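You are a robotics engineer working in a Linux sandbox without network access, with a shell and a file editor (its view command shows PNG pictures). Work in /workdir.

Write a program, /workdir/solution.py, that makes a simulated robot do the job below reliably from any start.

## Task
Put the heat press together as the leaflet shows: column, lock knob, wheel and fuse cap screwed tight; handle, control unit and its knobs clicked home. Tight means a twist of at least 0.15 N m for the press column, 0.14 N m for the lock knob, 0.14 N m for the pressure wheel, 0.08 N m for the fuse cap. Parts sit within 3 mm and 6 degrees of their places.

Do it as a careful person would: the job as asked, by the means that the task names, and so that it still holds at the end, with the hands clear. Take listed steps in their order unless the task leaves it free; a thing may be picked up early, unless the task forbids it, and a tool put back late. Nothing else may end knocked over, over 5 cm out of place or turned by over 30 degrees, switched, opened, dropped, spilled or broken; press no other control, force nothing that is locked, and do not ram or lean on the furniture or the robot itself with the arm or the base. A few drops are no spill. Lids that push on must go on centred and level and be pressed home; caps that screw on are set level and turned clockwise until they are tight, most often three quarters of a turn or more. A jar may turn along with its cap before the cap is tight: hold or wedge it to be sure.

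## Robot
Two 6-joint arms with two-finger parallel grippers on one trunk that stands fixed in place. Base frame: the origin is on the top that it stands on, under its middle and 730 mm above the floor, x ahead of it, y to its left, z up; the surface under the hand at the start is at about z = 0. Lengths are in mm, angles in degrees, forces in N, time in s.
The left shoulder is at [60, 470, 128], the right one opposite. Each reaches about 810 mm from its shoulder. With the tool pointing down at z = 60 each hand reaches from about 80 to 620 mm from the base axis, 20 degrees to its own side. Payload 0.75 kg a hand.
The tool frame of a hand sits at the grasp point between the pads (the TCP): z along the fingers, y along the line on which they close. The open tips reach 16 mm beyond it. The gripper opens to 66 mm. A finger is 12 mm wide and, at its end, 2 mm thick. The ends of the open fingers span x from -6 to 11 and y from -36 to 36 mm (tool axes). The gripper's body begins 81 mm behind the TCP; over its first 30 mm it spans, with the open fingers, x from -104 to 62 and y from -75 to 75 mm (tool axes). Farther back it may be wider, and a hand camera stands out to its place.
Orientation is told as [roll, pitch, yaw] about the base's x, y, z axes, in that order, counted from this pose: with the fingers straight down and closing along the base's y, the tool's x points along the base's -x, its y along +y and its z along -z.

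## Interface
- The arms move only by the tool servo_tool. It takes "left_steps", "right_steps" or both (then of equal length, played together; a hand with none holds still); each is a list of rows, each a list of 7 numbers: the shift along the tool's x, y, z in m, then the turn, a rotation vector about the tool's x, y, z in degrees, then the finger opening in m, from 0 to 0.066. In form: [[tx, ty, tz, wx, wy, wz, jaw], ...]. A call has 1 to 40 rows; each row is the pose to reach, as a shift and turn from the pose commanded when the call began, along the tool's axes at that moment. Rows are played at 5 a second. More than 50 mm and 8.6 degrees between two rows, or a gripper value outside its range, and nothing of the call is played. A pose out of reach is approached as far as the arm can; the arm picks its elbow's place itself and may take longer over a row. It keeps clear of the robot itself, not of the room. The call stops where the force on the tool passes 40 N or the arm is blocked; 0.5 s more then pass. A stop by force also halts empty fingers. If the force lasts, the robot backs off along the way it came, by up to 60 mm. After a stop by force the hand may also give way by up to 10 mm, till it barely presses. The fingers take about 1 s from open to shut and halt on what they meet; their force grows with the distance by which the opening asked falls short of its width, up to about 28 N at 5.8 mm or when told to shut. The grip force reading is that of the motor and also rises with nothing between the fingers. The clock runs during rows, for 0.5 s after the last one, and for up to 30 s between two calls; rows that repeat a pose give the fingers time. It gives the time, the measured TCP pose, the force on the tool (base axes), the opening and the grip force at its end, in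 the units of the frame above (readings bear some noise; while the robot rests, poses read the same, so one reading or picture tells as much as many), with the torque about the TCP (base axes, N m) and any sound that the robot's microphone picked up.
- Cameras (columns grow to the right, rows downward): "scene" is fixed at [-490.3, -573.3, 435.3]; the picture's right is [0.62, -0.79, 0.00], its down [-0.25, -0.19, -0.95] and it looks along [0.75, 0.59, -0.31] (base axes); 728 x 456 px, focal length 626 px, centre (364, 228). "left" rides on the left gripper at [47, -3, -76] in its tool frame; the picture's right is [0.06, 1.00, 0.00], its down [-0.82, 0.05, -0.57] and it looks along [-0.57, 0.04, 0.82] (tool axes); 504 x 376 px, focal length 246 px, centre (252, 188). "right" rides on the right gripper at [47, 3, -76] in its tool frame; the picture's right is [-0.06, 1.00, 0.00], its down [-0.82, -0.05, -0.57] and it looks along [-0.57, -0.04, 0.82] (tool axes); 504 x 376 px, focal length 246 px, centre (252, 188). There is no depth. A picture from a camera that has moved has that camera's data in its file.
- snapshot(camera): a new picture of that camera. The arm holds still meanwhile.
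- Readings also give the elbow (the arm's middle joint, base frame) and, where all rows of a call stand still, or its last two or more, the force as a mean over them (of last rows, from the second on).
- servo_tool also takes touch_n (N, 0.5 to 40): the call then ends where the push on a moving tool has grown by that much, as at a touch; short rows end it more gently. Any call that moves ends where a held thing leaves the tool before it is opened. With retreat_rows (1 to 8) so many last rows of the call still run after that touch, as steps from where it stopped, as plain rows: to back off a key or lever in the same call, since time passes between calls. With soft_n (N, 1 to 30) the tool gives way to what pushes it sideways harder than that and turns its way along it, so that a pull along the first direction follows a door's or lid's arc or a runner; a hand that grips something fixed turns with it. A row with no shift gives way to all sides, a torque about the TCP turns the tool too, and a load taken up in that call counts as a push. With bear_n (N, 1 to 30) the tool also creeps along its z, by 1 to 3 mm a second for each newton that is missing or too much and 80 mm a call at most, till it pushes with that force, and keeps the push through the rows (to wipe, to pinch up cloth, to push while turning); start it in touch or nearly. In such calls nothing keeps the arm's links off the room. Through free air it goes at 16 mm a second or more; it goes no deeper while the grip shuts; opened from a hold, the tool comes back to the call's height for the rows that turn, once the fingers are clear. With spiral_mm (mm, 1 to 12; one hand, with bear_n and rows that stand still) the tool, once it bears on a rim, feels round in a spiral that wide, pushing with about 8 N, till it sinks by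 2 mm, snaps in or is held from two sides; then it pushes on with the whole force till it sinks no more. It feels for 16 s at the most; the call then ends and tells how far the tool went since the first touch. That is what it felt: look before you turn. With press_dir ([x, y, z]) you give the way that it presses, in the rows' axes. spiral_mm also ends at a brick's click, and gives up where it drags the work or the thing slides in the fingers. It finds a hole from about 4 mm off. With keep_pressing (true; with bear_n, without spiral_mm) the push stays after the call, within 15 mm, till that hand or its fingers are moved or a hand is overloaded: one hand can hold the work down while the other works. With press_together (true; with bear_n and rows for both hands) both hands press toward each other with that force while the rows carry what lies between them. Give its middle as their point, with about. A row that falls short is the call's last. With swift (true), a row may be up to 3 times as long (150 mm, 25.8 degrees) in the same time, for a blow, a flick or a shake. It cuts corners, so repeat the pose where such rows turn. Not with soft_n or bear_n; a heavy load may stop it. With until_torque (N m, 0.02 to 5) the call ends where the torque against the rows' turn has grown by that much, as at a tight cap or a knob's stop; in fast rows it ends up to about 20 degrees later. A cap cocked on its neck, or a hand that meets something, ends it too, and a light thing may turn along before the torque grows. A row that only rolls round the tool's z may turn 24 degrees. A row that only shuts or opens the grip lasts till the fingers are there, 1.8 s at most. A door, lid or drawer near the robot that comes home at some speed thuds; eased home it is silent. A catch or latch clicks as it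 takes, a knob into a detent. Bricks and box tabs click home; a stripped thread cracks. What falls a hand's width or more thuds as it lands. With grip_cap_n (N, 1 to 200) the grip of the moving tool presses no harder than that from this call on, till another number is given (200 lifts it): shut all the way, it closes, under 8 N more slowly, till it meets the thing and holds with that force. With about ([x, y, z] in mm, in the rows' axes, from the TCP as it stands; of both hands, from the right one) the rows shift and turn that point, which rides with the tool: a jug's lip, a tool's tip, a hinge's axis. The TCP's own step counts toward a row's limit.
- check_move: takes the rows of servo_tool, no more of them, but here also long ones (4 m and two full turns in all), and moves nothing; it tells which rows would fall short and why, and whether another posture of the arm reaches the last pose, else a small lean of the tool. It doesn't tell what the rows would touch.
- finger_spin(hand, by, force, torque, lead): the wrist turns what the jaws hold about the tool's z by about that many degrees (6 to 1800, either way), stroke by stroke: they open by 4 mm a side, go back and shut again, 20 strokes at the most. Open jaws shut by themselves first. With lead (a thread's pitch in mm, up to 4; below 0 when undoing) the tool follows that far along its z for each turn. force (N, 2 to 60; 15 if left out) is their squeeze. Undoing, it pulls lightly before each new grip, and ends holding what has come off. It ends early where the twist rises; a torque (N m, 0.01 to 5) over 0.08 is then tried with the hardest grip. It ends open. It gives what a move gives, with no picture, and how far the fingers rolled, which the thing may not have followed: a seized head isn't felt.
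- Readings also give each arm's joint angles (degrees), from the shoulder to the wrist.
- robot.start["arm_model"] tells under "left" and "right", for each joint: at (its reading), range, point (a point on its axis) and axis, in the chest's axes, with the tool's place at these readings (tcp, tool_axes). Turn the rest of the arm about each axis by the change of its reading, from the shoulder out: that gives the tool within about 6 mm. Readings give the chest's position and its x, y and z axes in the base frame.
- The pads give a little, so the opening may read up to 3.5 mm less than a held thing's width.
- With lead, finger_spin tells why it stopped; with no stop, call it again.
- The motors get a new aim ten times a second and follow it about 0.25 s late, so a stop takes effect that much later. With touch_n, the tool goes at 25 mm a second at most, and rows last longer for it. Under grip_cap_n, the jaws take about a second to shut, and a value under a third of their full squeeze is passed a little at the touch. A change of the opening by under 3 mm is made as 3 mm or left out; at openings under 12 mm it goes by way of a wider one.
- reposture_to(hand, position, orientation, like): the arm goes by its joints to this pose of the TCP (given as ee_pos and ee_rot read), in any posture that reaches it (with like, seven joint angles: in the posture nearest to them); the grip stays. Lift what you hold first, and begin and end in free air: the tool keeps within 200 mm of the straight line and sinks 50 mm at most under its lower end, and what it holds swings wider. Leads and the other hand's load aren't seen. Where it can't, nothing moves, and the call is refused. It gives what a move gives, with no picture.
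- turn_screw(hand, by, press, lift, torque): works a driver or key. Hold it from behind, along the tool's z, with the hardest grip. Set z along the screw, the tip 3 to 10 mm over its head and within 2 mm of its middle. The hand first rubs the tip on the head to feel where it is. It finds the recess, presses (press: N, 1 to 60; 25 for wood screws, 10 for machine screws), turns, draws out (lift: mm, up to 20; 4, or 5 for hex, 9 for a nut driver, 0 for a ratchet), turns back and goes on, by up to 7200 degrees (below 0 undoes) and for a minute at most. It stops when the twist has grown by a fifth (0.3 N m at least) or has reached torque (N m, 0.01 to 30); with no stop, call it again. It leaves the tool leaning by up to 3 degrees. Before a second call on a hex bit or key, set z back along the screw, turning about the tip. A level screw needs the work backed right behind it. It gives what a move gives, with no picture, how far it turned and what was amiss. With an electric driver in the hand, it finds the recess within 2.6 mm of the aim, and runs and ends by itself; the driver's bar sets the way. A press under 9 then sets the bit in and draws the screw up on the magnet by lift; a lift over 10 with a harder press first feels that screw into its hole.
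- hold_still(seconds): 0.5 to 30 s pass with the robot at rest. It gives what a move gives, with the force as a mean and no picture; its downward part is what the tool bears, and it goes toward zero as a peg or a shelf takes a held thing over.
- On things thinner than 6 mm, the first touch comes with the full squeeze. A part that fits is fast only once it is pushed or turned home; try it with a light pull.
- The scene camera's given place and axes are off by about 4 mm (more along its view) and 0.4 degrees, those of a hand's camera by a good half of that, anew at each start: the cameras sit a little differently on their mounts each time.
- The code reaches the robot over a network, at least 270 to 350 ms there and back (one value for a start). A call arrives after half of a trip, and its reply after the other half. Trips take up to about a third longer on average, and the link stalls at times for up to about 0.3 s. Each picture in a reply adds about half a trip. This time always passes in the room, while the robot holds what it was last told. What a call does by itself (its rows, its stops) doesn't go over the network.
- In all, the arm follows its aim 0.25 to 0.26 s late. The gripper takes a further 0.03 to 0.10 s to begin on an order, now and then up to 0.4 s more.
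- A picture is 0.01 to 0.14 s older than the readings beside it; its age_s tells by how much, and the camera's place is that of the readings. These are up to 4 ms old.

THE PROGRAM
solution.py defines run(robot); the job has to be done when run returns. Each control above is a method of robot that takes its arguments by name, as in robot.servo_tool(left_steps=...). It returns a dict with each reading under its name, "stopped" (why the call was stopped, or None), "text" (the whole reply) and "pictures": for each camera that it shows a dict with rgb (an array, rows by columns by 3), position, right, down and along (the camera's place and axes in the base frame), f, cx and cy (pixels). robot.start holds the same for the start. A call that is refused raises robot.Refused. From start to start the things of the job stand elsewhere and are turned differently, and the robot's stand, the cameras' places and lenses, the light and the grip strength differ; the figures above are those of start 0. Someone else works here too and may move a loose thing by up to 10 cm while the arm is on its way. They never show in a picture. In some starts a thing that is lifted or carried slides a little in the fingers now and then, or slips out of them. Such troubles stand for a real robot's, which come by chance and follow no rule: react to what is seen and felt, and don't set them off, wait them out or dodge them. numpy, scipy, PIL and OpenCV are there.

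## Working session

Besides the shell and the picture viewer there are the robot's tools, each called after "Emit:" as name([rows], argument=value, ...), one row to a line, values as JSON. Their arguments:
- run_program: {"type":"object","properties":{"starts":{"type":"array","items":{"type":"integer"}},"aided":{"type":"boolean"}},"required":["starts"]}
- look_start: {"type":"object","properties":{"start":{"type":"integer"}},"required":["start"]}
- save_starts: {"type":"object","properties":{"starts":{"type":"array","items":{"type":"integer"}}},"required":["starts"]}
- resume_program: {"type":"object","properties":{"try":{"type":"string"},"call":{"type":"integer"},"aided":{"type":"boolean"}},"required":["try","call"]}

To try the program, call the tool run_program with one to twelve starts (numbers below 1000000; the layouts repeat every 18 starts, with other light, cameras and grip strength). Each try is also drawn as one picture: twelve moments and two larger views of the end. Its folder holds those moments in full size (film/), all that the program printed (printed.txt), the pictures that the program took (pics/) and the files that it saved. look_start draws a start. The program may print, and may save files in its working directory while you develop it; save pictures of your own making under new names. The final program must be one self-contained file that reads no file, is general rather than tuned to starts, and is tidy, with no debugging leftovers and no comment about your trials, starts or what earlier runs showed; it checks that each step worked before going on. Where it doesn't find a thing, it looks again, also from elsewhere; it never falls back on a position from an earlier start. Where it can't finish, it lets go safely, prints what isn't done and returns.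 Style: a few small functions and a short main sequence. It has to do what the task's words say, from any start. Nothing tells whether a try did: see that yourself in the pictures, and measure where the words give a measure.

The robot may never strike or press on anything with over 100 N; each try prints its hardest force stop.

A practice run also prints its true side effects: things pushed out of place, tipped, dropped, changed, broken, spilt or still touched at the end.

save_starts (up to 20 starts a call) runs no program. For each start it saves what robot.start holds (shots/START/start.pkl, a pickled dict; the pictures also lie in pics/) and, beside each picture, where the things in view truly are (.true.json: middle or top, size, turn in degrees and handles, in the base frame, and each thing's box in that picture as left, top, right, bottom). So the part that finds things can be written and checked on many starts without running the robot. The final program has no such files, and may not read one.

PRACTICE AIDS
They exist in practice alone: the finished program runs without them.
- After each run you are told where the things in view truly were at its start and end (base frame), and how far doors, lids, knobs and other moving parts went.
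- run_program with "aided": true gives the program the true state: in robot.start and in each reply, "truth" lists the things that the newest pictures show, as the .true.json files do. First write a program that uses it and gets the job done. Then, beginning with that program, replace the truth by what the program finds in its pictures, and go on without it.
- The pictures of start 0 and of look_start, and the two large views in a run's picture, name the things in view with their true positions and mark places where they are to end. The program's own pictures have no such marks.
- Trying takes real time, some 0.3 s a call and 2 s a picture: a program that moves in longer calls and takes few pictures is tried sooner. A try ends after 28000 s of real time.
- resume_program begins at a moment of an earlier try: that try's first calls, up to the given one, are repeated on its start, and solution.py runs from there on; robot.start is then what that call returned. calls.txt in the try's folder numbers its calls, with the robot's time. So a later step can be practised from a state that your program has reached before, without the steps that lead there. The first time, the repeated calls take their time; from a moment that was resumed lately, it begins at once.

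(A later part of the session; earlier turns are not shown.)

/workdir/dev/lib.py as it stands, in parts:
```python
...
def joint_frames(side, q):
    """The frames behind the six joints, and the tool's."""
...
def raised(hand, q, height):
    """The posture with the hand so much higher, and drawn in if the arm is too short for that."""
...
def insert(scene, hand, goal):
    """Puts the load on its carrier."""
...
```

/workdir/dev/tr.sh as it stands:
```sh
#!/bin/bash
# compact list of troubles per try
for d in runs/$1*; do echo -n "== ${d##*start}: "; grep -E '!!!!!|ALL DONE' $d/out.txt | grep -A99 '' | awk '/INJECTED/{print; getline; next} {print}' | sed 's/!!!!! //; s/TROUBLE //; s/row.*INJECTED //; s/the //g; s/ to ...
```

Emit:
run_program(starts=[72,73,74,75,76,77,78,79,80,89])

```text
start 72: the program ran to its end; ended at 3174 s after 1573 calls; force stops 1, the hardest at 46 N; side effects: none; picture: runs/049_start72/film.png
truly, at the start (base frame, mm): heat press base middle [263.0, 98.0, 25.0], turned 10.0 degrees; lower platen middle [231.0, 439.0, 15.0], turned -90.0 degrees; silicone pad middle [314.0, 439.0, 11.0], turned -90.0 degrees; heater head middle [399.0, 438.0, 54.0], turned -90.0 degrees; coil spring middle [69.0, 317.0, 13.0], turned 160.0 degrees; press arm middle [474.0, 413.0, 18.0], turned 0.0 degrees; fuse middle [385.0, -285.0, 21.0], turned -90.0 degrees; press column middle [463.0, 294.0, 73.0], turned -90.0 degrees; lock knob middle [146.0, -72.0, 12.0], turned 87.0 degrees; handle rod middle [460.0, -285.0, 48.0], turned -90.0 degrees; handle grip middle [115.0, -136.0, 13.0], turned 176.0 degrees; control unit middle [425.0, -125.0, 34.0], turned -90.0 degrees; heat knob middle [305.0, -85.0, 13.0], turned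 140.0 degrees; time knob middle [383.0, -355.0, 8.0], turned -79.0 degrees; control tray middle [350.0, -200.0, 13.0], turned -90.0 degrees; heat press leaflet middle [615.0, 95.0, 133.0], turned -90.0 degrees
truly, at the end (base frame, mm): heat press base middle [263.0, 98.0, 25.0], turned 10.0 degrees; lower platen middle [232.0, 47.0, 50.0], turned 11.0 degrees; silicone pad middle [232.0, 47.0, 62.0], turned 11.0 degrees; heater head middle [232.0, 46.0, 117.0], turned -170.0 degrees; spacer tube middle [213.0, 155.0, 85.0], turned 5.0 degrees; press arm middle [222.0, 101.0, 137.0], turned 10.0 degrees; lock knob middle [213.0, 155.0, 162.0], turned 5.0 degrees; pressure wheel middle [232.0, 46.0, 162.0], turned -170.0 degrees; handle rod middle [222.0, 100.0, 175.0], turned -51.0 degrees; handle grip middle [222.0, 100.0, 220.0], turned -73.0 degrees; control unit middle [342.0, 101.0, 42.0], turned 10.0 degrees; heat knob middle [348.0, 66.0, 68.0], turned -77.0 degrees; time knob middle [341.0, 103.0, 68.0], turned 114.0 degrees; fuse cap middle [335.0, 139.0, 66.0], turned 103.0 degrees; platen tray middle [348.0, 387.0, 10.0], turned -90.0 degrees; control tray middle [350.0, -200.0, 13.0], turned -90.0 degrees

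start 73: the program ran to its end; ended at 2802 s after 1230 calls; force stops 2, the hardest at 43 N; side effects: none; picture: runs/049_start73/film.png
truly, at the start (base frame, mm): heat press base middle [341.0, 156.0, 25.0], turned 171.0 degrees; lower platen middle [232.0, 492.0, 15.0], turned -90.0 degrees; silicone pad middle [315.0, 492.0, 11.0], turned -90.0 degrees; heater head middle [400.0, 492.0, 54.0], turned -90.0 degrees; coil spring middle [273.0, 333.0, 18.0], turned -172.0 degrees; spacer tube middle [224.0, 369.0, 45.0], turned 98.0 degrees; press arm middle [475.0, 467.0, 18.0], turned 0.0 degrees; fuse middle [385.0, -235.0, 21.0], turned -90.0 degrees; press column middle [465.0, 348.0, 73.0], turned -90.0 degrees; lock knob middle [232.0, -220.0, 17.0], turned 75.0 degrees; pressure wheel middle [110.0, -244.0, 12.0], turned -7.0 degrees; handle rod middle [460.0, -235.0, 48.0], turned -90.0 degrees; handle grip middle [83.0, -60.0, 13.0], turned -151.0 degrees; control unit middle [405.0, -75.0, 34.0], turned -113.0 degrees; heat knob middle [290.0, -72.0, 13.0], turned 104.0 degrees; fuse cap middle [421.0, -257.0, 12.0], turned -13.0 degrees
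truly, at the end (base frame, mm): heat press base middle [341.0, 156.0, 25.0], turned 171.0 degrees; lower platen middle [388.0, 194.0, 50.0], turned 172.0 degrees; silicone pad middle [388.0, 193.0, 62.0], turned 171.0 degrees; heater head middle [388.0, 194.0, 117.0], turned 170.0 degrees; coil spring middle [388.0, 193.0, 111.0], turned -121.0 degrees; spacer tube middle [370.0, 85.0, 85.0], turned 90.0 degrees; press arm middle [379.0, 140.0, 137.0], turned 170.0 degrees; lock knob middle [370.0, 85.0, 162.0], turned -87.0 degrees; pressure wheel middle [388.0, 194.0, 162.0], turned 59.0 degrees; handle rod middle [379.0, 140.0, 175.0], turned 51.0 degrees; handle grip middle [379.0, 140.0, 220.0], turned -137.0 degrees; control unit middle [265.0, 178.0, 42.0], turned 171.0 degrees; heat knob middle [271.0, 214.0, 68.0], turned 107.0 degrees; time knob middle [265.0, 176.0, 68.0], turned 85.0 degrees; fuse cap middle [259.0, 141.0, 66.0], turned 160.0 degrees; platen tray middle [350.0, 440.0, 10.0], turned -90.0 degrees

start 74: the program ran to its end; ended at 2911 s after 1311 calls; force stops 2, the hardest at 40 N; side effects: none; picture: runs/049_start74/film.png
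truly, at the start (base frame, mm): heat press base middle [315.0, 45.0, 25.0], turned 18.0 degrees; lower platen middle [232.0, 392.0, 15.0], turned -90.0 degrees; silicone pad middle [315.0, 392.0, 11.0], turned -90.0 degrees; heater head middle [400.0, 392.0, 54.0], turned -90.0 degrees; coil spring middle [327.0, 255.0, 18.0], turned 46.0 degrees; spacer tube middle [147.0, 320.0, 40.0], turned -4.0 degrees; press arm middle [475.0, 367.0, 18.0], turned 0.0 degrees; press column middle [465.0, 248.0, 73.0], turned -90.0 degrees; lock knob middle [212.0, -136.0, 17.0], turned -63.0 degrees; pressure wheel middle [129.0, -199.0, 12.0], turned -149.0 degrees; handle rod middle [460.0, -335.0, 48.0], turned -90.0 degrees; handle grip middle [276.0, -322.0, 18.0], turned -78.0 degrees; control unit middle [425.0, -175.0, 34.0], turned -90.0 degrees; heat knob middle [315.0, -170.0, 13.0], turned -90.0 degrees; time knob middle [431.0, -278.0, 13.0], turned -159.0 degrees; fuse cap middle [286.0, -420.0, 7.0], turned 5.0 degrees
truly, at the end (base frame, mm): heat press base middle [315.0, 45.0, 25.0], turned 18.0 degrees; lower platen middle [291.0, -10.0, 50.0], turned 19.0 degrees; silicone pad middle [290.0, -10.0, 62.0], turned 19.0 degrees; heater head middle [290.0, -10.0, 117.0], turned -162.0 degrees; spacer tube middle [257.0, 95.0, 85.0], turned -1.0 degrees; press arm middle [274.0, 42.0, 137.0], turned 18.0 degrees; lock knob middle [257.0, 95.0, 162.0], turned 15.0 degrees; pressure wheel middle [290.0, -10.0, 162.0], turned 108.0 degrees; handle rod middle [274.0, 42.0, 175.0], turned -43.0 degrees; handle grip middle [274.0, 41.0, 220.0], turned -96.0 degrees; control unit middle [392.0, 60.0, 42.0], turned 18.0 degrees; heat knob middle [403.0, 25.0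, 68.0], turned -105.0 degrees; time knob middle [392.0, 62.0, 68.0], turned -139.0 degrees; fuse cap middle [380.0, 96.0, 66.0], turned 55.0 degrees; platen tray middle [350.0, 340.0, 10.0], turned -90.0 degrees; control tray middle [350.0, -250.0, 13.0], turned -90.0 degrees

start 75: the program ran to its end; ended at 2969 s after 1383 calls; force stops 2, the hardest at 40 N; side effects: none; picture: runs/049_start75/film.png
truly, at the start (base frame, mm): heat press base middle [333.0, 125.0, 25.0], turned -86.0 degrees; lower platen middle [161.0, 318.0, 10.0], turned 100.0 degrees; silicone pad middle [311.0, 505.0, 11.0], turned -89.0 degrees; heater head middle [396.0, 507.0, 54.0], turned -89.0 degrees; coil spring middle [230.0, 344.0, 18.0], turned -138.0 degrees; spacer tube middle [290.0, 406.0, 45.0], turned 146.0 degrees; press arm middle [471.0, 484.0, 18.0], turned 1.0 degrees; fuse middle [385.0, -235.0, 21.0], turned -90.0 degrees; press column middle [464.0, 364.0, 73.0], turned -89.0 degrees; lock knob middle [70.0, -248.0, 12.0], turned 123.0 degrees; pressure wheel middle [264.0, -217.0, 17.0], turned 56.0 degrees; handle rod middle [460.0, -235.0, 48.0], turned -90.0 degrees; handle grip middle [61.0, -74.0, 13.0], turned -139.0 degrees; control unit middle [425.0, -75.0, 34.0], turned -90.0 degrees; heat knob middle [315.0, -70.0, 13.0], turned -90.0 degrees; time knob middle [457.0, -310.0, 8.0], turned -97.0 degrees
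truly, at the end (base frame, mm): heat press base middle [333.0, 125.0, 25.0], turned -86.0 degrees; lower platen middle [285.0, 161.0, 50.0], turned 95.0 degrees; silicone pad middle [286.0, 161.0, 62.0], turned 95.0 degrees; heater head middle [285.0, 162.0, 117.0], turned -87.0 degrees; coil spring middle [285.0, 162.0, 111.0], turned -74.0 degrees; spacer tube middle [395.0, 170.0, 85.0], turned 121.0 degrees; press arm middle [340.0, 166.0, 137.0], turned -86.0 degrees; lock knob middle [395.0, 170.0, 162.0], turned -147.0 degrees; pressure wheel middle [285.0, 162.0, 162.0], turned 75.0 degrees; handle rod middle [340.0, 166.0, 175.0], turned 55.0 degrees; handle grip middle [339.0, 166.0, 220.0], turned -141.0 degrees; control unit middle [329.0, 46.0, 42.0], turned -86.0 degrees; heat knob middle [293.0, 44.0, 68.0], turned -117.0 degrees; time knob middle [331.0, 46.0, 68.0], turned -111.0 degrees; fuse cap middle [367.0, 49.0, 66.0], turned 60.0 degrees; platen tray middle [347.0, 454.0, 10.0], turned -89.0 degrees

start 76: the program ran to its end; ended at 2915 s after 1397 calls; force stops 2, the hardest at 42 N; side effects: none; picture: runs/049_start76/film.png
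truly, at the start (base frame, mm): heat press base middle [366.0, 93.0, 25.0], turned -172.0 degrees; lower platen middle [235.0, 441.0, 15.0], turned -90.0 degrees; silicone pad middle [315.0, 341.0, 11.0], turned 94.0 degrees; heater head middle [365.0, 480.0, 54.0], turned 3.0 degrees; coil spring middle [122.0, 289.0, 13.0], turned -40.0 degrees; spacer tube middle [145.0, 310.0, 17.0], turned -118.0 degrees; press arm middle [478.0, 417.0, 18.0], turned 0.0 degrees; fuse middle [385.0, -285.0, 21.0], turned -90.0 degrees; press column middle [474.0, 297.0, 73.0], turned -90.0 degrees; lock knob middle [135.0, -127.0, 12.0], turned -63.0 degrees; pressure wheel middle [104.0, -323.0, 12.0], turned 87.0 degrees; handle grip middle [136.0, -46.0, 13.0], turned -157.0 degrees; control unit middle [425.0, -125.0, 34.0], turned -90.0 degrees; heat knob middle [292.0, -114.0, 13.0], turned -11.0 degrees; time knob middle [302.0, -365.0, 8.0], turned 99.0 degrees; fuse cap middle [436.0, -181.0, 12.0], turned -73.0 degrees
truly, at the end (base frame, mm): heat press base middle [366.0, 92.0, 25.0], turned -172.0 degrees; lower platen middle [400.0, 143.0, 50.0], turned -171.0 degrees; silicone pad middle [400.0, 143.0, 62.0], turned -171.0 degrees; heater head middle [400.0, 143.0, 117.0], turned 8.0 degrees; coil spring middle [400.0, 143.0, 111.0], turned 42.0 degrees; spacer tube middle [414.0, 34.0, 85.0], turned -125.0 degrees; press arm middle [407.0, 88.0, 137.0], turned -172.0 degrees; lock knob middle [415.0, 34.0, 162.0], turned 2.0 degrees; pressure wheel middle [400.0, 143.0, 162.0], turned 156.0 degrees; handle rod middle [407.0, 89.0, 175.0], turned 172.0 degrees; handle grip middle [407.0, 89.0, 220.0], turned 162.0 degrees; control unit middle [288.0,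 92.0, 42.0], turned -172.0 degrees; heat knob middle [283.0, 127.0, 68.0], turned -4.0 degrees; time knob middle [288.0, 90.0, 68.0], turned 143.0 degrees; fuse cap middle [293.0, 54.0, 66.0], turned -53.0 degrees; platen tray middle [358.0, 389.0, 10.0], turned -90.0 degrees

start 77: the program ran to its end; ended at 2822 s after 1313 calls; force stops 1, the hardest at 40 N; side effects: none; picture: runs/049_start77/film.png
truly, at the start (base frame, mm): heat press base middle [294.0, 35.0, 25.0], turned 161.0 degrees; lower platen middle [232.0, 392.0, 15.0], turned -90.0 degrees; silicone pad middle [293.0, 273.0, 11.0], turned 12.0 degrees; heater head middle [400.0, 392.0, 54.0], turned -90.0 degrees; coil spring middle [107.0, 220.0, 13.0], turned 77.0 degrees; spacer tube middle [144.0, 365.0, 40.0], turned 158.0 degrees; press arm middle [475.0, 367.0, 18.0], turned 0.0 degrees; fuse middle [385.0, -335.0, 21.0], turned -90.0 degrees; press column middle [465.0, 248.0, 73.0], turned -90.0 degrees; lock knob middle [233.0, -181.0, 17.0], turned -2.0 degrees; pressure wheel middle [96.0, -145.0, 12.0], turned 168.0 degrees; handle rod middle [460.0, -335.0, 48.0], turned -90.0 degrees; control unit middle [425.0, -175.0, 34.0], turned -90.0 degrees; heat knob middle [315.0, -170.0, 13.0], turned -90.0 degrees; time knob middle [544.0, -382.0, 8.0], turned -115.0 degrees; fuse cap middle [273.0, -405.0, 7.0], turned 101.0 degrees
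truly, at the end (base frame, mm): heat press base middle [294.0, 35.0, 25.0], turned 161.0 degrees; lower platen middle [346.0, 64.0, 50.0], turned -18.0 degrees; silicone pad middle [347.0, 65.0, 62.0], turned -18.0 degrees; heater head middle [347.0, 65.0, 117.0], turned 160.0 degrees; coil spring middle [348.0, 65.0, 111.0], turned 134.0 degrees; spacer tube middle [311.0, -40.0, 85.0], turned -26.0 degrees; press arm middle [329.0, 13.0, 137.0], turned 161.0 degrees; lock knob middle [311.0, -39.0, 162.0], turned -5.0 degrees; pressure wheel middle [347.0, 65.0, 162.0], turned -20.0 degrees; handle rod middle [329.0, 13.0, 175.0], turned -49.0 degrees; handle grip middle [329.0, 13.0, 220.0], turned 95.0 degrees; control unit middle [224.0, 70.0, 42.0], turned 161.0 degrees; heat knob middle [236.0, 104.0, 68.0], turned -64.0 degrees; time knob middle [223.0, 68.0, 68.0], turned -43.0 degrees; fuse cap middle [211.0, 34.0, 66.0], turned -110.0 degrees; platen tray middle [350.0, 340.0, 10.0], turned -90.0 degrees

start 78: the program ran to its end; ended at 2548 s after 1132 calls; force stops 1, the hardest at 40 N; side effects: none; picture: runs/049_start78/film.png
truly, at the start (base frame, mm): heat press base middle [330.0, 112.0, 25.0], turned -96.0 degrees; lower platen middle [265.0, 425.0, 15.0], turned 15.0 degrees; silicone pad middle [320.0, 335.0, 11.0], turned -4.0 degrees; heater head middle [400.0, 442.0, 54.0], turned -90.0 degrees; press arm middle [475.0, 417.0, 18.0], turned 0.0 degrees; fuse middle [385.0, -285.0, 21.0], turned -90.0 degrees; press column middle [465.0, 298.0, 73.0], turned -90.0 degrees; pressure wheel middle [264.0, -93.0, 17.0], turned 34.0 degrees; handle rod middle [460.0, -285.0, 48.0], turned -90.0 degrees;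 handle grip middle [124.0, -290.0, 13.0], turned -98.0 degrees; control unit middle [425.0, -125.0, 34.0], turned -90.0 degrees; heat knob middle [331.0, -108.0, 13.0], turned 50.0 degrees; time knob middle [369.0, -180.0, 13.0], turned -19.0 degrees; control tray middle [350.0, -200.0, 13.0], turned -90.0 degrees; platen tray middle [350.0, 390.0, 10.0], turned -90.0 degrees; heat press leaflet middle [615.0, 95.0, 133.0], turned -90.0 degrees
truly, at the end (base frame, mm): heat press base middle [330.0, 112.0, 25.0], turned -96.0 degrees; lower platen middle [290.0, 157.0, 50.0], turned -96.0 degrees; silicone pad middle [290.0, 157.0, 62.0], turned -95.0 degrees; heater head middle [290.0, 157.0, 117.0], turned -97.0 degrees; coil spring middle [290.0, 157.0, 111.0], turned 41.0 degrees; spacer tube middle [399.0, 145.0, 85.0], turned 69.0 degrees; press arm middle [345.0, 151.0, 137.0], turned -97.0 degrees; press column middle [399.0, 145.0, 99.0], turned -111.0 degrees; lock knob middle [399.0, 145.0, 162.0], turned 107.0 degrees; pressure wheel middle [290.0, 157.0, 162.0], turned 56.0 degrees; handle rod middle [344.0, 151.0, 175.0], turned -170.0 degrees; handle grip middle [69.0, -207.0, 13.0], turned -126.0 degrees; control unit middle [311.0, 36.0, 42.0], turned -96.0 degrees; heat knob middle [276.0, 40.0, 68.0], turned -1.0 degrees; time knob middle [313.0, 36.0, 68.0], turned 5.0 degrees; fuse cap middle [349.0, 32.0, 66.0], turned -152.0 degrees

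start 79: the program ran to its end; ended at 2834 s after 1250 calls; force stops 1, the hardest at 40 N; side effects: none; picture: runs/049_start79/film.png
truly, at the start (base frame, mm): heat press base middle [316.0, 32.0, 25.0], turned -166.0 degrees; lower platen middle [232.0, 392.0, 15.0], turned -90.0 degrees; silicone pad middle [315.0, 392.0, 11.0], turned -90.0 degrees; heater head middle [400.0, 392.0, 54.0], turned -90.0 degrees; coil spring middle [309.0, 279.0, 18.0], turned 153.0 degrees; spacer tube middle [58.0, 282.0, 40.0], turned 2.0 degrees; press arm middle [475.0, 367.0, 18.0], turned 0.0 degrees; fuse middle [385.0, -335.0, 21.0], turned -90.0 degrees; press column middle [465.0, 248.0, 73.0], turned -90.0 degrees; lock knob middle [112.0, -114.0, 12.0], turned -2.0 degrees; pressure wheel middle [83.0, -247.0, 12.0], turned 125.0 degrees; handle rod middle [460.0, -335.0, 48.0], turned -90.0 degrees; handle grip middle [231.0, -272.0, 18.0], turned -41.0 degrees; control unit middle [425.0, -175.0, 34.0], turned -90.0 degrees; heat knob middle [315.0, -170.0, 13.0], turned -90.0 degrees; time knob middle [330.0, -235.0, 13.0], turned -139.0 degrees
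truly, at the end (base frame, mm): heat press base middle [316.0, 32.0, 25.0], turned -166.0 degrees; lower platen middle [344.0, 86.0, 50.0], turned 15.0 degrees; silicone pad middle [344.0, 85.0, 62.0], turned 15.0 degrees; heater head middle [343.0, 85.0, 117.0], turned -166.0 degrees; coil spring middle [343.0, 85.0, 111.0], turned 152.0 degrees; spacer tube middle [371.0, -21.0, 85.0], turned -162.0 degrees; press arm middle [357.0, 32.0, 137.0], turned -165.0 degrees; press column middle [371.0, -21.0, 99.0], turned -119.0 degrees; lock knob middle [371.0, -21.0, 162.0], turned -50.0 degrees; pressure wheel middle [343.0, 85.0, 162.0], turned -57.0 degrees; handle rod middle [357.0, 32.0, 175.0], turned -45.0 degrees; handle grip middle [357.0, 33.0, 220.0], turned -126.0 degrees; control unit middle [238.0, 23.0, 42.0], turned -166.0 degrees; heat knob middle [229.0, 58.0, 68.0], turned -81.0 degrees; time knob middle [239.0, 21.0, 68.0], turned -121.0 degrees; fuse cap middle [248.0, -14.0, 66.0], turned -61.0 degrees

start 80: the program ran to its end; ended at 2759 s after 1322 calls; force stops 0; side effects: none; picture: runs/049_start80/film.png
truly, at the start (base frame, mm): heat press base middle [348.0, 76.0, 25.0], turned -96.0 degrees; lower platen middle [232.0, 442.0, 15.0], turned -90.0 degrees; silicone pad middle [315.0, 442.0, 11.0], turned -90.0 degrees; heater head middle [400.0, 442.0, 54.0], turned -90.0 degrees; coil spring middle [127.0, 291.0, 13.0], turned -40.0 degrees; spacer tube middle [239.0, 290.0, 45.0], turned 20.0 degrees; press arm middle [475.0, 417.0, 18.0], turned 0.0 degrees; fuse middle [385.0, -285.0, 21.0], turned -90.0 degrees; press column middle [465.0, 298.0, 73.0], turned -90.0 degrees; lock knob middle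 [210.0, -150.0, 17.0], turned -93.0 degrees; pressure wheel middle [144.0, -220.0, 12.0], turned 151.0 degrees; handle rod middle [460.0, -285.0, 48.0], turned -90.0 degrees; handle grip middle [216.0, -100.0, 18.0], turned 102.0 degrees; control unit middle [425.0, -125.0, 34.0], turned -90.0 degrees; heat knob middle [281.0, -86.0, 13.0], turned -137.0 degrees; time knob middle [342.0, -257.0, 13.0], turned 121.0 degrees
truly, at the end (base frame, mm): heat press base middle [348.0, 76.0, 25.0], turned -96.0 degrees; lower platen middle [307.0, 120.0, 50.0], turned -96.0 degrees; silicone pad middle [308.0, 119.0, 62.0], turned -96.0 degrees; heater head middle [307.0, 120.0, 117.0], turned -97.0 degrees; coil spring middle [308.0, 121.0, 111.0], turned 15.0 degrees; spacer tube middle [417.0, 110.0, 85.0], turned 28.0 degrees; press arm middle [362.0, 115.0, 137.0], turned -95.0 degrees; press column middle [417.0, 110.0, 99.0], turned -110.0 degrees; lock knob middle [417.0, 110.0, 162.0], turned 92.0 degrees; pressure wheel middle [307.0, 120.0, 162.0], turned -171.0 degrees; handle rod middle [362.0, 115.0, 175.0], turned 70.0 degrees; handle grip middle [361.0, 115.0, 220.0], turned -144.0 degrees; control unit middle [331.0, 0.0, 42.0], turned -96.0 degrees; time knob middle [333.0, 0.0, 68.0], turned 146.0 degrees; fuse cap middle [368.0, -4.0, 66.0], turned -107.0 degrees; platen tray middle [350.0, 390.0, 10.0], turned -90.0 degrees

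start 89: the program ran to its end; ended at 3042 s after 1712 calls; force stops 3, the hardest at 40 N; side effects: none; picture: runs/049_start89/film.png
truly, at the start (base frame, mm): heat press base middle [362.0, 66.0, 25.0], turned 8.0 degrees; lower platen middle [232.0, 392.0, 15.0], turned -90.0 degrees; silicone pad middle [315.0, 392.0, 11.0], turned -90.0 degrees; heater head middle [392.0, 345.0, 54.0], turned -102.0 degrees; coil spring middle [122.0, 227.0, 13.0], turned 11.0 degrees; spacer tube middle [94.0, 321.0, 40.0], turned -161.0 degrees; press arm middle [475.0, 367.0, 18.0], turned 0.0 degrees; fuse middle [385.0, -335.0, 21.0], turned -90.0 degrees; press column middle [465.0, 248.0, 73.0], turned -90.0 degrees; lock knob middle [176.0, -169.0, 14.0], turned -152.0 degrees; pressure wheel middle [161.0, -293.0, 12.0], turned 136.0 degrees; handle grip middle [245.0, -299.0, 18.0], turned -11.0 degrees; control unit middle [425.0, -175.0, 34.0], turned -90.0 degrees; heat knob middle [341.0, -148.0, 13.0], turned 99.0 degrees; fuse cap middle [311.0, -289.0, 12.0], turned 1.0 degrees; control tray middle [350.0, -250.0, 13.0], turned -90.0 degrees
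truly, at the end (base frame, mm): heat press base middle [362.0, 66.0, 25.0], turned 8.0 degrees; lower platen middle [329.0, 16.0, 50.0], turned 9.0 degrees; silicone pad middle [330.0, 16.0, 62.0], turned -171.0 degrees; heater head middle [329.0, 16.0, 117.0], turned -172.0 degrees; coil spring middle [329.0, 15.0, 111.0], turned 34.0 degrees; spacer tube middle [313.0, 124.0, 85.0], turned -137.0 degrees; press arm middle [321.0, 70.0, 137.0], turned 8.0 degrees; lock knob middle [313.0, 125.0, 162.0], turned 77.0 degrees; pressure wheel middle [329.0, 16.0, 162.0], turned 11.0 degrees; handle rod middle [321.0, 70.0, 175.0], turned -34.0 degrees; handle grip middle [321.0, 70.0, 220.0], turned -30.0 degrees; control unit middle [441.0, 68.0, 42.0], turned 8.0 degrees; heat knob middle [446.0, 32.0, 68.0], turned -42.0 degrees; time knob middle [441.0, 70.0, 68.0], turned -62.0 degrees; fuse cap middle [435.0, 106.0, 66.0], turned 173.0 degrees; platen tray middle [350.0, 340.0, 10.0], turned -90.0 degrees
```

```bash
cd /workdir; dev/tr.sh 049 | cut -c1-400; echo; grep -v 'settle\|push \|twist' runs/049_start78/out.txt | awk '/CHECKPOINT handle rod/{f=1} f' | cut -c1-190 | head -70
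```

```text
== 72: 271 left hand was stopped on its way|285 pad NOTTHERE|410 left hand was stopped on its way|920 grip does not go into|ALL DONE|
== 73: 320 left hand was stopped on its way|ALL DONE|
== 74: ALL DONE|
== 75: 645 lock knob does not sit in|ALL DONE|
== 76: ALL DONE|
== 77: 1304 heater head does not come square over platen|ALL DONE|
== 78: 767 left hand has no free way|776 left hand has no free way|785 left hand has no free way|794 left hand has no free way|803 left hand has no free way|812 left hand has no free way|GAVE UP grip|ALL DONE|
== 79: ALL DONE|
== 80: 574 fingers missed lock knob|ALL DONE|
== 89: ALL DONE|

== CHECKPOINT handle rod real 1952 cpu 126 call 755
 760 locate handle grip: 0.16 s0.43 q0.37 (128 -288) L88 | 0.13 s0.35 q0.37 (128 -289) L85 | 0.12 s0.43 q0.27 (128 -288) L-92
!!!!! TROUBLE 767 the left hand has no free way
!!!!! TROUBLE 776 the left hand has no free way
!!!!! TROUBLE 785 the left hand has no free way
!!!!! TROUBLE 794 the left hand has no free way
!!!!! TROUBLE 803 the left hand has no free way
!!!!! TROUBLE 812 the left hand has no free way
~^^^^^^^^^^^^^
  File "solution.py", line 1774, in bring
    find(scene, part)
    ~~~~^^^^^^^^^^^^^
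  File "solution.py", line 1756, in find
    for lead in leads(scene, part):
                ~~~~~^^^^^^^^^^^^^
  File "solution.py", line 1748, in leads
    locate_anew(scene, alike, views := survey(scene, swivel))
                                       ~~~~~~^^^^^^^^^^^^^^^
  File "solution.py", line 1649, in survey
    views.append(look_from(scene, hand, hand.frames(q)[-1]))
                 ~~~~~~~~~^^^^^^^^^^^^^^^^^^^^^^^^^^^^^^^^^
  File "solution.py", line 1639, in look_from
    travel(scene, hand, tool)
    ~~~~~~^^^^^^^^^^^^^^^^^^^
  File "solution.py", line 1038, in travel
    swing(scene, hand, tool)
    ~~~~~^^^^^^^^^^^^^^^^^^^
  File "solution.py", line 1022, in swing
    raise Trouble(f"the {hand.side} hand has no free way")
<run_path>.Trouble: the left hand has no free way

!!!!! GAVE UP handle grip
 819 locate control unit: 0.32 s0.35 q0.90 (428 -122) U0 | 0.29 s0.33 q0.89 (426 -122) U0 | 0.18 s0.33 q0.56 (426 -122) U180
 819 see control unit q0.98 n350 d[-0.8  0.8  0.3  0.2 -0.1 -0.1]
 819 see control unit q0.88 n330 d[ 0.3 -0.1 -0.5  0.2 -0.1 -0.1]
##### control unit right cost 42 lean 0 True
 821 see control unit q0.98 n393 d[-0.   0.5  0.2 -0.1  0.   0.1]
 826 see control unit q0.97 n555 d[ 0.3  0.1  0.6 -0.1  0.   0. ]
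   at grasp [-0.41 -0.17 -0.89  0.13  0.05 -0.47]
   width 55.4
 829 load control unit q0.96 n519 d[ 0.1  0.1  0.3  0.   0.1 -0.4]
 831 see base q0.94 n87 d[-1.4  0.6  0.4 -0.1 -0.   0. ]
 833 load control unit q0.95 n560 d[-0.  -0.   0.  -0.   0.1 -0. ]
 833 see base q0.00 n0 d[0. 0. 0. 0. 0. 0.]
 843 load control unit q0.96 n561 d[ 0.  0. -0.  0. -0.  0.]
   dipped to 0.8/0.5 [-0.18 -0.35  0.58]
 845 load control unit q0.95 n561 d[ 0. -0.  0. -0. -0. -0.]
   peck 0 stuck at 0.5 [0.01 0.26 1.42] [10.1 21.   2.6]
   [851 servo_tool t=1919.9] heard: snap
 857 see base q0.98 n157 d[ 0.1  0.4 -0.3 -0.  -0.  -0.1]
 857 see control unit q0.87 n309 d[ 0.4  0.  -0.  -0.6 -0.  -0. ]
 859 see base q0.83 n207 d[-0.3 -0.2 -0.1  0.1 -0.  -0.1]
 859 see control unit q0.78 n341 d[ 0.  -0.6  0.1 -0.6  0.1  0.2]
   seated? True [ 0.11  0.01  0.05 -0.48 -0.14  0.18] None 
== CHECKPOINT control unit real 2129 cpu 143 call 859
 864 locate fuse: 1.12 s1.35 q0.83 (388 -282) U0 | 0.29 s0.35 q0.83 (389 -283) U-0
 864 see fuse q0.96 n72 d[-0.7 -0.4  0.1 -0.   0.   0.3]
 864 see fuse q0.89 n70 d[-0.1 -0.5  0.  -0.  -0.  -0. ]
##### fuse right cost 28 lean 10 True
 866 see fuse q0.91 n76 d[ 0.1  0.2 -0.6 -0.  -0.  -0. ]
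 872 see fuse q0.83 n75 d[ 0.3 -0.1 -0.1  0.   0.  -0. ]
   at grasp [-0.06 -0.28 -0.55  0.05  0.27 -0.54]
   width 4.8
 875 load fuse q0.89 n17 d[ 0.1  0.3  0.   0.1 -0.2  0. ]
 877 load fuse q0.94 n17 d[ 0.  -0.1  0.  -0.1 -0.  -0. ]
 877 see base q0.86 n133 d[ 0.1 -0.2  0.2 -0.  -0.1 -0.2]
 877 see control unit q0.96 n349 d[-0.4 -0.6  0.3  0.1 -0.   0. ]
   dipped to 1.5/-0.5 [0.29 0.16 1.48]
   peck 0 stuck at 1.3 [ 0.06 -0.   25.76] [ 9.2 17.6  4.5]
   press left lean 0
```

```bash
cd /workdir; python3 - <<'E'
import sys; sys.path.insert(0,'dev')
from lib import *
class H: side='left'
for q in ([45,-11,95,0,116,0],[45,22,62,0,112,0]):
    q=np.array(q,float); print(q, joint_frames('left',q)[-1][:3,3], raised(H,q,60), joint_frames('left',raised(H,q,60))[-1][:3,3])
    r=q-[0,9,0,0,0,0]; print('  ',joint_frames('left',r)[-1][:3,3])
E
for s in 72 73; do grep -B3 -A8 'TROUBLE' runs/049_start$s/out.txt | grep -v 'settle\|push ' | cut -c1-190; echo =====; done
```

```text
[ 45. -11.  95.   0. 116.   0.] [223.52 306.48 277.46] [ 45.    -8.62  80.83   0.   125.    -0.  ] [230.04 299.96 334.35]
   [204.97 325.03 311.79]
[ 45.  22.  62.   0. 112.   0.] [350.54 179.46 223.14] [ 45.    25.81  44.11   0.   125.    -0.  ] [353.13 176.87 282.12]
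   [336.44 193.56 286.24]
   at grasp [ 0.16 -0.81  0.09  0.53  0.27  0.02]
   width 47.8
   [270 servo_tool t=643.5] stopped in row 10 (left hand): the held thing left the tool; the commanded pose is now the measured one
!!!!! TROUBLE 271 the left hand was stopped on its way
 278 locate silicone pad: 0.86 s1.02 q0.84 (356 284) U135 | 0.11 s0.26 q0.40 (340 284) L48 | 0.10 s0.26 q0.39 (340 284) L-132
 278 see silicone pad q0.97 n89 d[ 0.7 -0.3  0.   0.   0.1  2. ]
 278 see silicone pad q0.54 n82 d[-0.1  1.8  0.6 -0.   0.  -0.4]
##### silicone pad left cost 358 lean 20 True
 285 see silicone pad q0.38 n201 d[ 0.1  1.7  1.2  0.  -0.  -1. ]
!!!!! TROUBLE 285 the silicone pad is not where it was
 292 locate silicone pad: 0.81 s1.07 q0.76 (353 282) U134 | 0.81 s1.07 q0.76 (353 282) U134 | 0.81 s1.07 q0.76 (353 282) U134
   PROPPED (352.7 281.7 10.9) yaw 134.3 tilt 6.0
 292 see silicone pad q0.99 n136 d[-0.   0.  -0.   0.1  0.  -0. ]
 292 see silicone pad q0.98 n135 d[-0.  -0.2  0.  -0.3  0.1 -0. ]
##### silicone pad left cost 28 lean 10 True
 294 see silicone pad q0.99 n163 d[ 0.1 -0.   0.3  0.3 -0.1 -0. ]
 299 see silicone pad q0.99 n199 d[-0.2  0.1  0.3  0.2  0.   0. ]
   at grasp [ 0.24  0.92  2.05 -0.05  0.5  -0.07]
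--
   width 39.8
 408 load press arm q0.95 n291 d[0.  0.1 0.1 0.2 0.1 0.1]
   [409 servo_tool t=935.2] heard: thud / stopped in row 10 (left hand): the held thing left the tool; the commanded pose is now the measured one
!!!!! TROUBLE 410 the left hand was stopped on its way
 417 locate press arm: 0.75 s1.04 q0.72 (388 214) U95 | 0.75 s1.04 q0.72 (388 214) U95 | 0.75 s1.04 q0.72 (388 214) U96
   PROPPED (388.0 215.5 8.3) yaw 95.5 tilt 6.2
 417 see press arm q0.92 n169 d[ 0.   0.   0.   0.  -0.1  0. ]
 417 see press arm q0.92 n157 d[ 0.3  0.1 -0.2  0.   0.2 -0.1]
##### press arm left cost 7 lean 0 True
 419 see press arm q0.92 n240 d[-0.1  0.3  0.5 -0.  -0.   0. ]
 425 see press arm q0.96 n246 d[ 0.2 -0.1  0.4  0.   0.   0. ]
--
   [917 servo_tool t=2099.6] the right tool went since the first touch: [0.0, -0.8, -0.4]
   dipped to 20.8/14.6 [ 0.87 -0.98 20.82]
   peck 5 stuck at 20.8 [ 0.87 -2.98 21.82] [-1.8 -1.5 -1.1]
!!!!! TROUBLE 920 the handle grip does not go into its place
 923 load handle grip q0.45 n120 d[ 0.6 -0.9 -0.1  0.1 -1.5 -0.1]
   dipped to 0.1/-4.0 [0.23 0.38 0.05]
 935 locate handle grip: 0.40 s0.59 q0.67 (112 -128) L80 | 0.36 s0.59 q0.61 (112 -128) L-100 | 0.30 s0.59 q0.50 (112 -126) L81
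 935 see handle grip q0.77 n77 d[ 1.  -0.8 -0.1 -0.6 -0.   0. ]
 935 see handle grip q0.69 n98 d[ 1.6  0.1  0.5 -0.4  0.  -0. ]
##### handle grip right cost 145 lean 70 True
 974 see handle grip q0.58 n94 d[ 1.2  0.2 -0.5 -0.  -0.  -0. ]
=====
   width 11.6
 318 load heater head q0.90 n242 d[ 0.2  0.2  0.1  0.1 -0.1 -0.2]
   [319 servo_tool t=751.8] stopped in row 7 (left hand): the held thing left the tool; the commanded pose is now the measured one
!!!!! TROUBLE 320 the left hand was stopped on its way
 327 locate heater head: 0.69 s1.07 q0.65 (414 466) U78 | 0.64 s1.07 q0.60 (411 469) U78 | 0.62 s1.07 q0.58 (411 468) U78
 327 see heater head q0.60 n226 d[-0.2 -1.4  1.5 -0.1 -0.1  0.2]
 327 see heater head q0.68 n117 d[ 0.5  1.6  0.3 -0.2  0.1 -0.3]
##### heater head left cost 4 lean 0 True
 329 see heater head q0.92 n270 d[ 0.3  1.4 -0.3  0.1  0.1  0.1]
 335 see heater head q0.85 n277 d[-0.   0.2 -0.1  0.1  0.   0.1]
   at grasp [-0.13  0.34 -0.56  0.03  0.36 -0.03]
   width 11.6
=====
```

```bash
cd /workdir; grep -B22 -A22 'TROUBLE' runs/049_start75/out.txt | grep -v 'settle\|push \| see base\| see press arm' | cut -c1-170; echo ======; grep 'head miss\|TROUBLE\|CHECKPOINT' runs/049_start77/out.txt | tail -22 | cut -c1-150; echo =====;  grep -B16 -A12 'TROUBLE' runs/049_start80/out.txt | grep -v 'settle\|push ' | cut -c1-170
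```

```text
   dipped to 6.4/1.5 [-0.46 -0.57  6.36]
   peck 0 stuck at 6.4 [-1.04 -0.95 13.85] [-8.2 10.3  4.2]
 619 load lock knob q0.80 n68 d[ 0. -0.  0. -0.  0.  0.]
   [631 servo_tool t=1431.3] the left tool went since the first touch: [-10.9, -9.9, -7.0] / stopped in row 10 (left hand): it sank and bears again, or is held from two s
   dipped to -0.4/0.4 [-11.32 -11.73  -0.37]
   peck 1 stuck at -0.7 [-9.1  -9.25  6.75] [-7.4 -8.6 11.2]
 638 see lock knob q0.52 n55 d[ 1.4 -2.  -0.2  0.4  0.3  0. ]
 640 see lock knob q0.30 n60 d[ 1.  -0.2 -3.   0.1  0.  -0. ]
 642 see lock knob q0.21 n57 d[ 0.9  0.5 -2.5  0.   0.1 -0. ]
 645 see lock knob q0.33 n60 d[ 0.3  0.6 -0.1 -0.   0.  -0. ]
   seated? True [-11.77  -8.82   7.1   -0.67  -0.31   0.  ] None 
!!!!! TROUBLE 645 the lock knob does not sit in its place
 652 locate lock knob: 0.22 s0.35 q0.63 (380 151) U-119 | 0.19 s0.35 q0.53 (379 150) U-118 | 0.18 s0.35 q0.52 (379 149) U-118
 652 see lock knob q0.76 n65 d[-0.7  0.1 -4.   4.4 13.3  0.1]
 652 see lock knob q0.73 n59 d[ 0.2  0.3  0.2  0.5 -0.1  0.3]
   bore evidence 0.25
##### lock knob left cost 14 lean 0 True
 654 see lock knob q0.85 n72 d[ 1.3  0.7 -1.6  1.1  0.9  0.4]
 660 see lock knob q0.72 n112 d[-0.   0.2  0.6 -0.5  0.6  0.2]
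   at grasp [-0.    0.03  1.59  0.07  0.22 -0.01]
   width 30.1
 663 load lock knob q0.84 n76 d[ 0.1  0.1  0.   0.  -0.1 -0. ]
 665 load lock knob q0.78 n76 d[-0.1  0.1  0.  -0.   0.5 -0. ]
   dipped to 0.5/1.5 [-0.07  0.25  0.51]
   peck 0 stuck at 0.8 [0.08 0.36 8.26] [ 9.8 -8.2  8.6]
 674 see lock knob q0.97 n61 d[ 0.  -0.  -1.4  0.1  0.1  0. ]
 676 see lock knob q0.92 n61 d[ 0.4 -0.1 -0.6 -0.1 -0.1 -0. ]
======
== CHECKPOINT lower platen real 717 cpu 85 call 260
== CHECKPOINT silicone pad real 766 cpu 90 call 293
== CHECKPOINT heater head real 831 cpu 97 call 329
== CHECKPOINT coil spring real 896 cpu 102 call 366
== CHECKPOINT press arm real 1010 cpu 114 call 425
== CHECKPOINT pressure wheel real 1327 cpu 122 call 534
   head miss [-1.72  0.34  0.47  0.16 -0.23 -4.28]
   head miss [ 0.59  0.99  0.49  0.2  -0.27 -1.99]
== CHECKPOINT lock knob real 1930 cpu 136 call 702
== CHECKPOINT handle rod real 2001 cpu 140 call 739
== CHECKPOINT handle grip real 2206 cpu 163 call 902
== CHECKPOINT control unit real 2329 cpu 176 call 951
== CHECKPOINT fuse real 2565 cpu 181 call 1042
== CHECKPOINT time knob real 2659 cpu 186 call 1085
== CHECKPOINT heat knob real 2738 cpu 192 call 1121
   head miss [ 1.54  1.76  0.38  0.27 -0.26 -0.21]
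   head miss [ 0.15  1.64  0.35  0.3  -0.28 -0.41]
   head miss [ 0.6   1.67  0.64  0.33 -0.3  -0.87]
   head miss [ 0.16  1.57  0.62  0.36 -0.31 -0.49]
!!!!! TROUBLE 1304 the heater head does not come square over the platen
   head miss [ 0.4   1.45  0.57  0.4  -0.33 -0.44]
== CHECKPOINT fuse cap real 3251 cpu 208 call 1311
=====
 543 see base q0.85 n269 d[ 0.3  0.6 -0.1 -0.   0.  -0. ]
 543 see press arm q0.89 n35 d[ 0.3 -0.   0.2  0.   0.1 -0. ]
 543 see pressure wheel q0.93 n80 d[ 0.7  0.4 -0.4  0.   0.1  0. ]
   seated? True [ 0.11  0.17 -0.83  0.05  0.   -0.  ] None 
== CHECKPOINT pressure wheel real 1377 cpu 127 call 543
 548 locate lock knob: 0.48 s0.85 q0.56 (216 -150) U0 | 0.34 s0.85 q0.40 (213 -153) U0 | 0.32 s0.85 q0.37 (215 -150) U0
 548 see lock knob q0.53 n61 d[-1.8 -1.2 -1.1 -3.4 -0.5  0.1]
 548 see lock knob q0.79 n56 d[ 0.1  0.3 -0.3  0.2  0.1 -0.2]
   bore evidence 0.33
##### lock knob left cost 352 lean 20 True
 566 see lock knob q0.63 n82 d[-1.   0.6 -0.2  1.8  0.1 -0.3]
 573 see lock knob q0.68 n89 d[-0.1  0.4  0.9 -1.  -0.1 -0. ]
   at grasp [0.32 0.22 0.6  0.2  1.22 0.15]
   width 34.8
!!!!! TROUBLE 574 the fingers missed the lock knob
 581 locate lock knob: 0.55 s0.85 q0.64 (216 -150) U0 | 0.38 s0.85 q0.45 (215 -150) U1 | 0.38 s0.85 q0.45 (215 -149) U1
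 581 see lock knob q0.87 n61 d[-3.8  1.7 -3.5  4.2  9.7  0.1]
 581 see lock knob q0.68 n61 d[-0.1 -0.4  0.7 -1.3  0.7  0.1]
   bore evidence 0.34
##### lock knob right cost 184 lean 20 [175.   0.   0.]
 591 see lock knob q0.54 n71 d[ 0.4 -0.3  0.3 -1.  -0.8 -0.6]
 597 see lock knob q0.53 n73 d[-0.3 -0.3  0.9 -0.4 -0.7 -0.5]
   at grasp [ 0.24  0.45  0.06 -0.82  0.55  0.28]
   width 31.5
   SLID 0.7017543859649122 0.864406779661017
 600 load lock knob q0.86 n58 d[-0.5 -0.3  0.6 -0.2 -1.9 -0. ]
```

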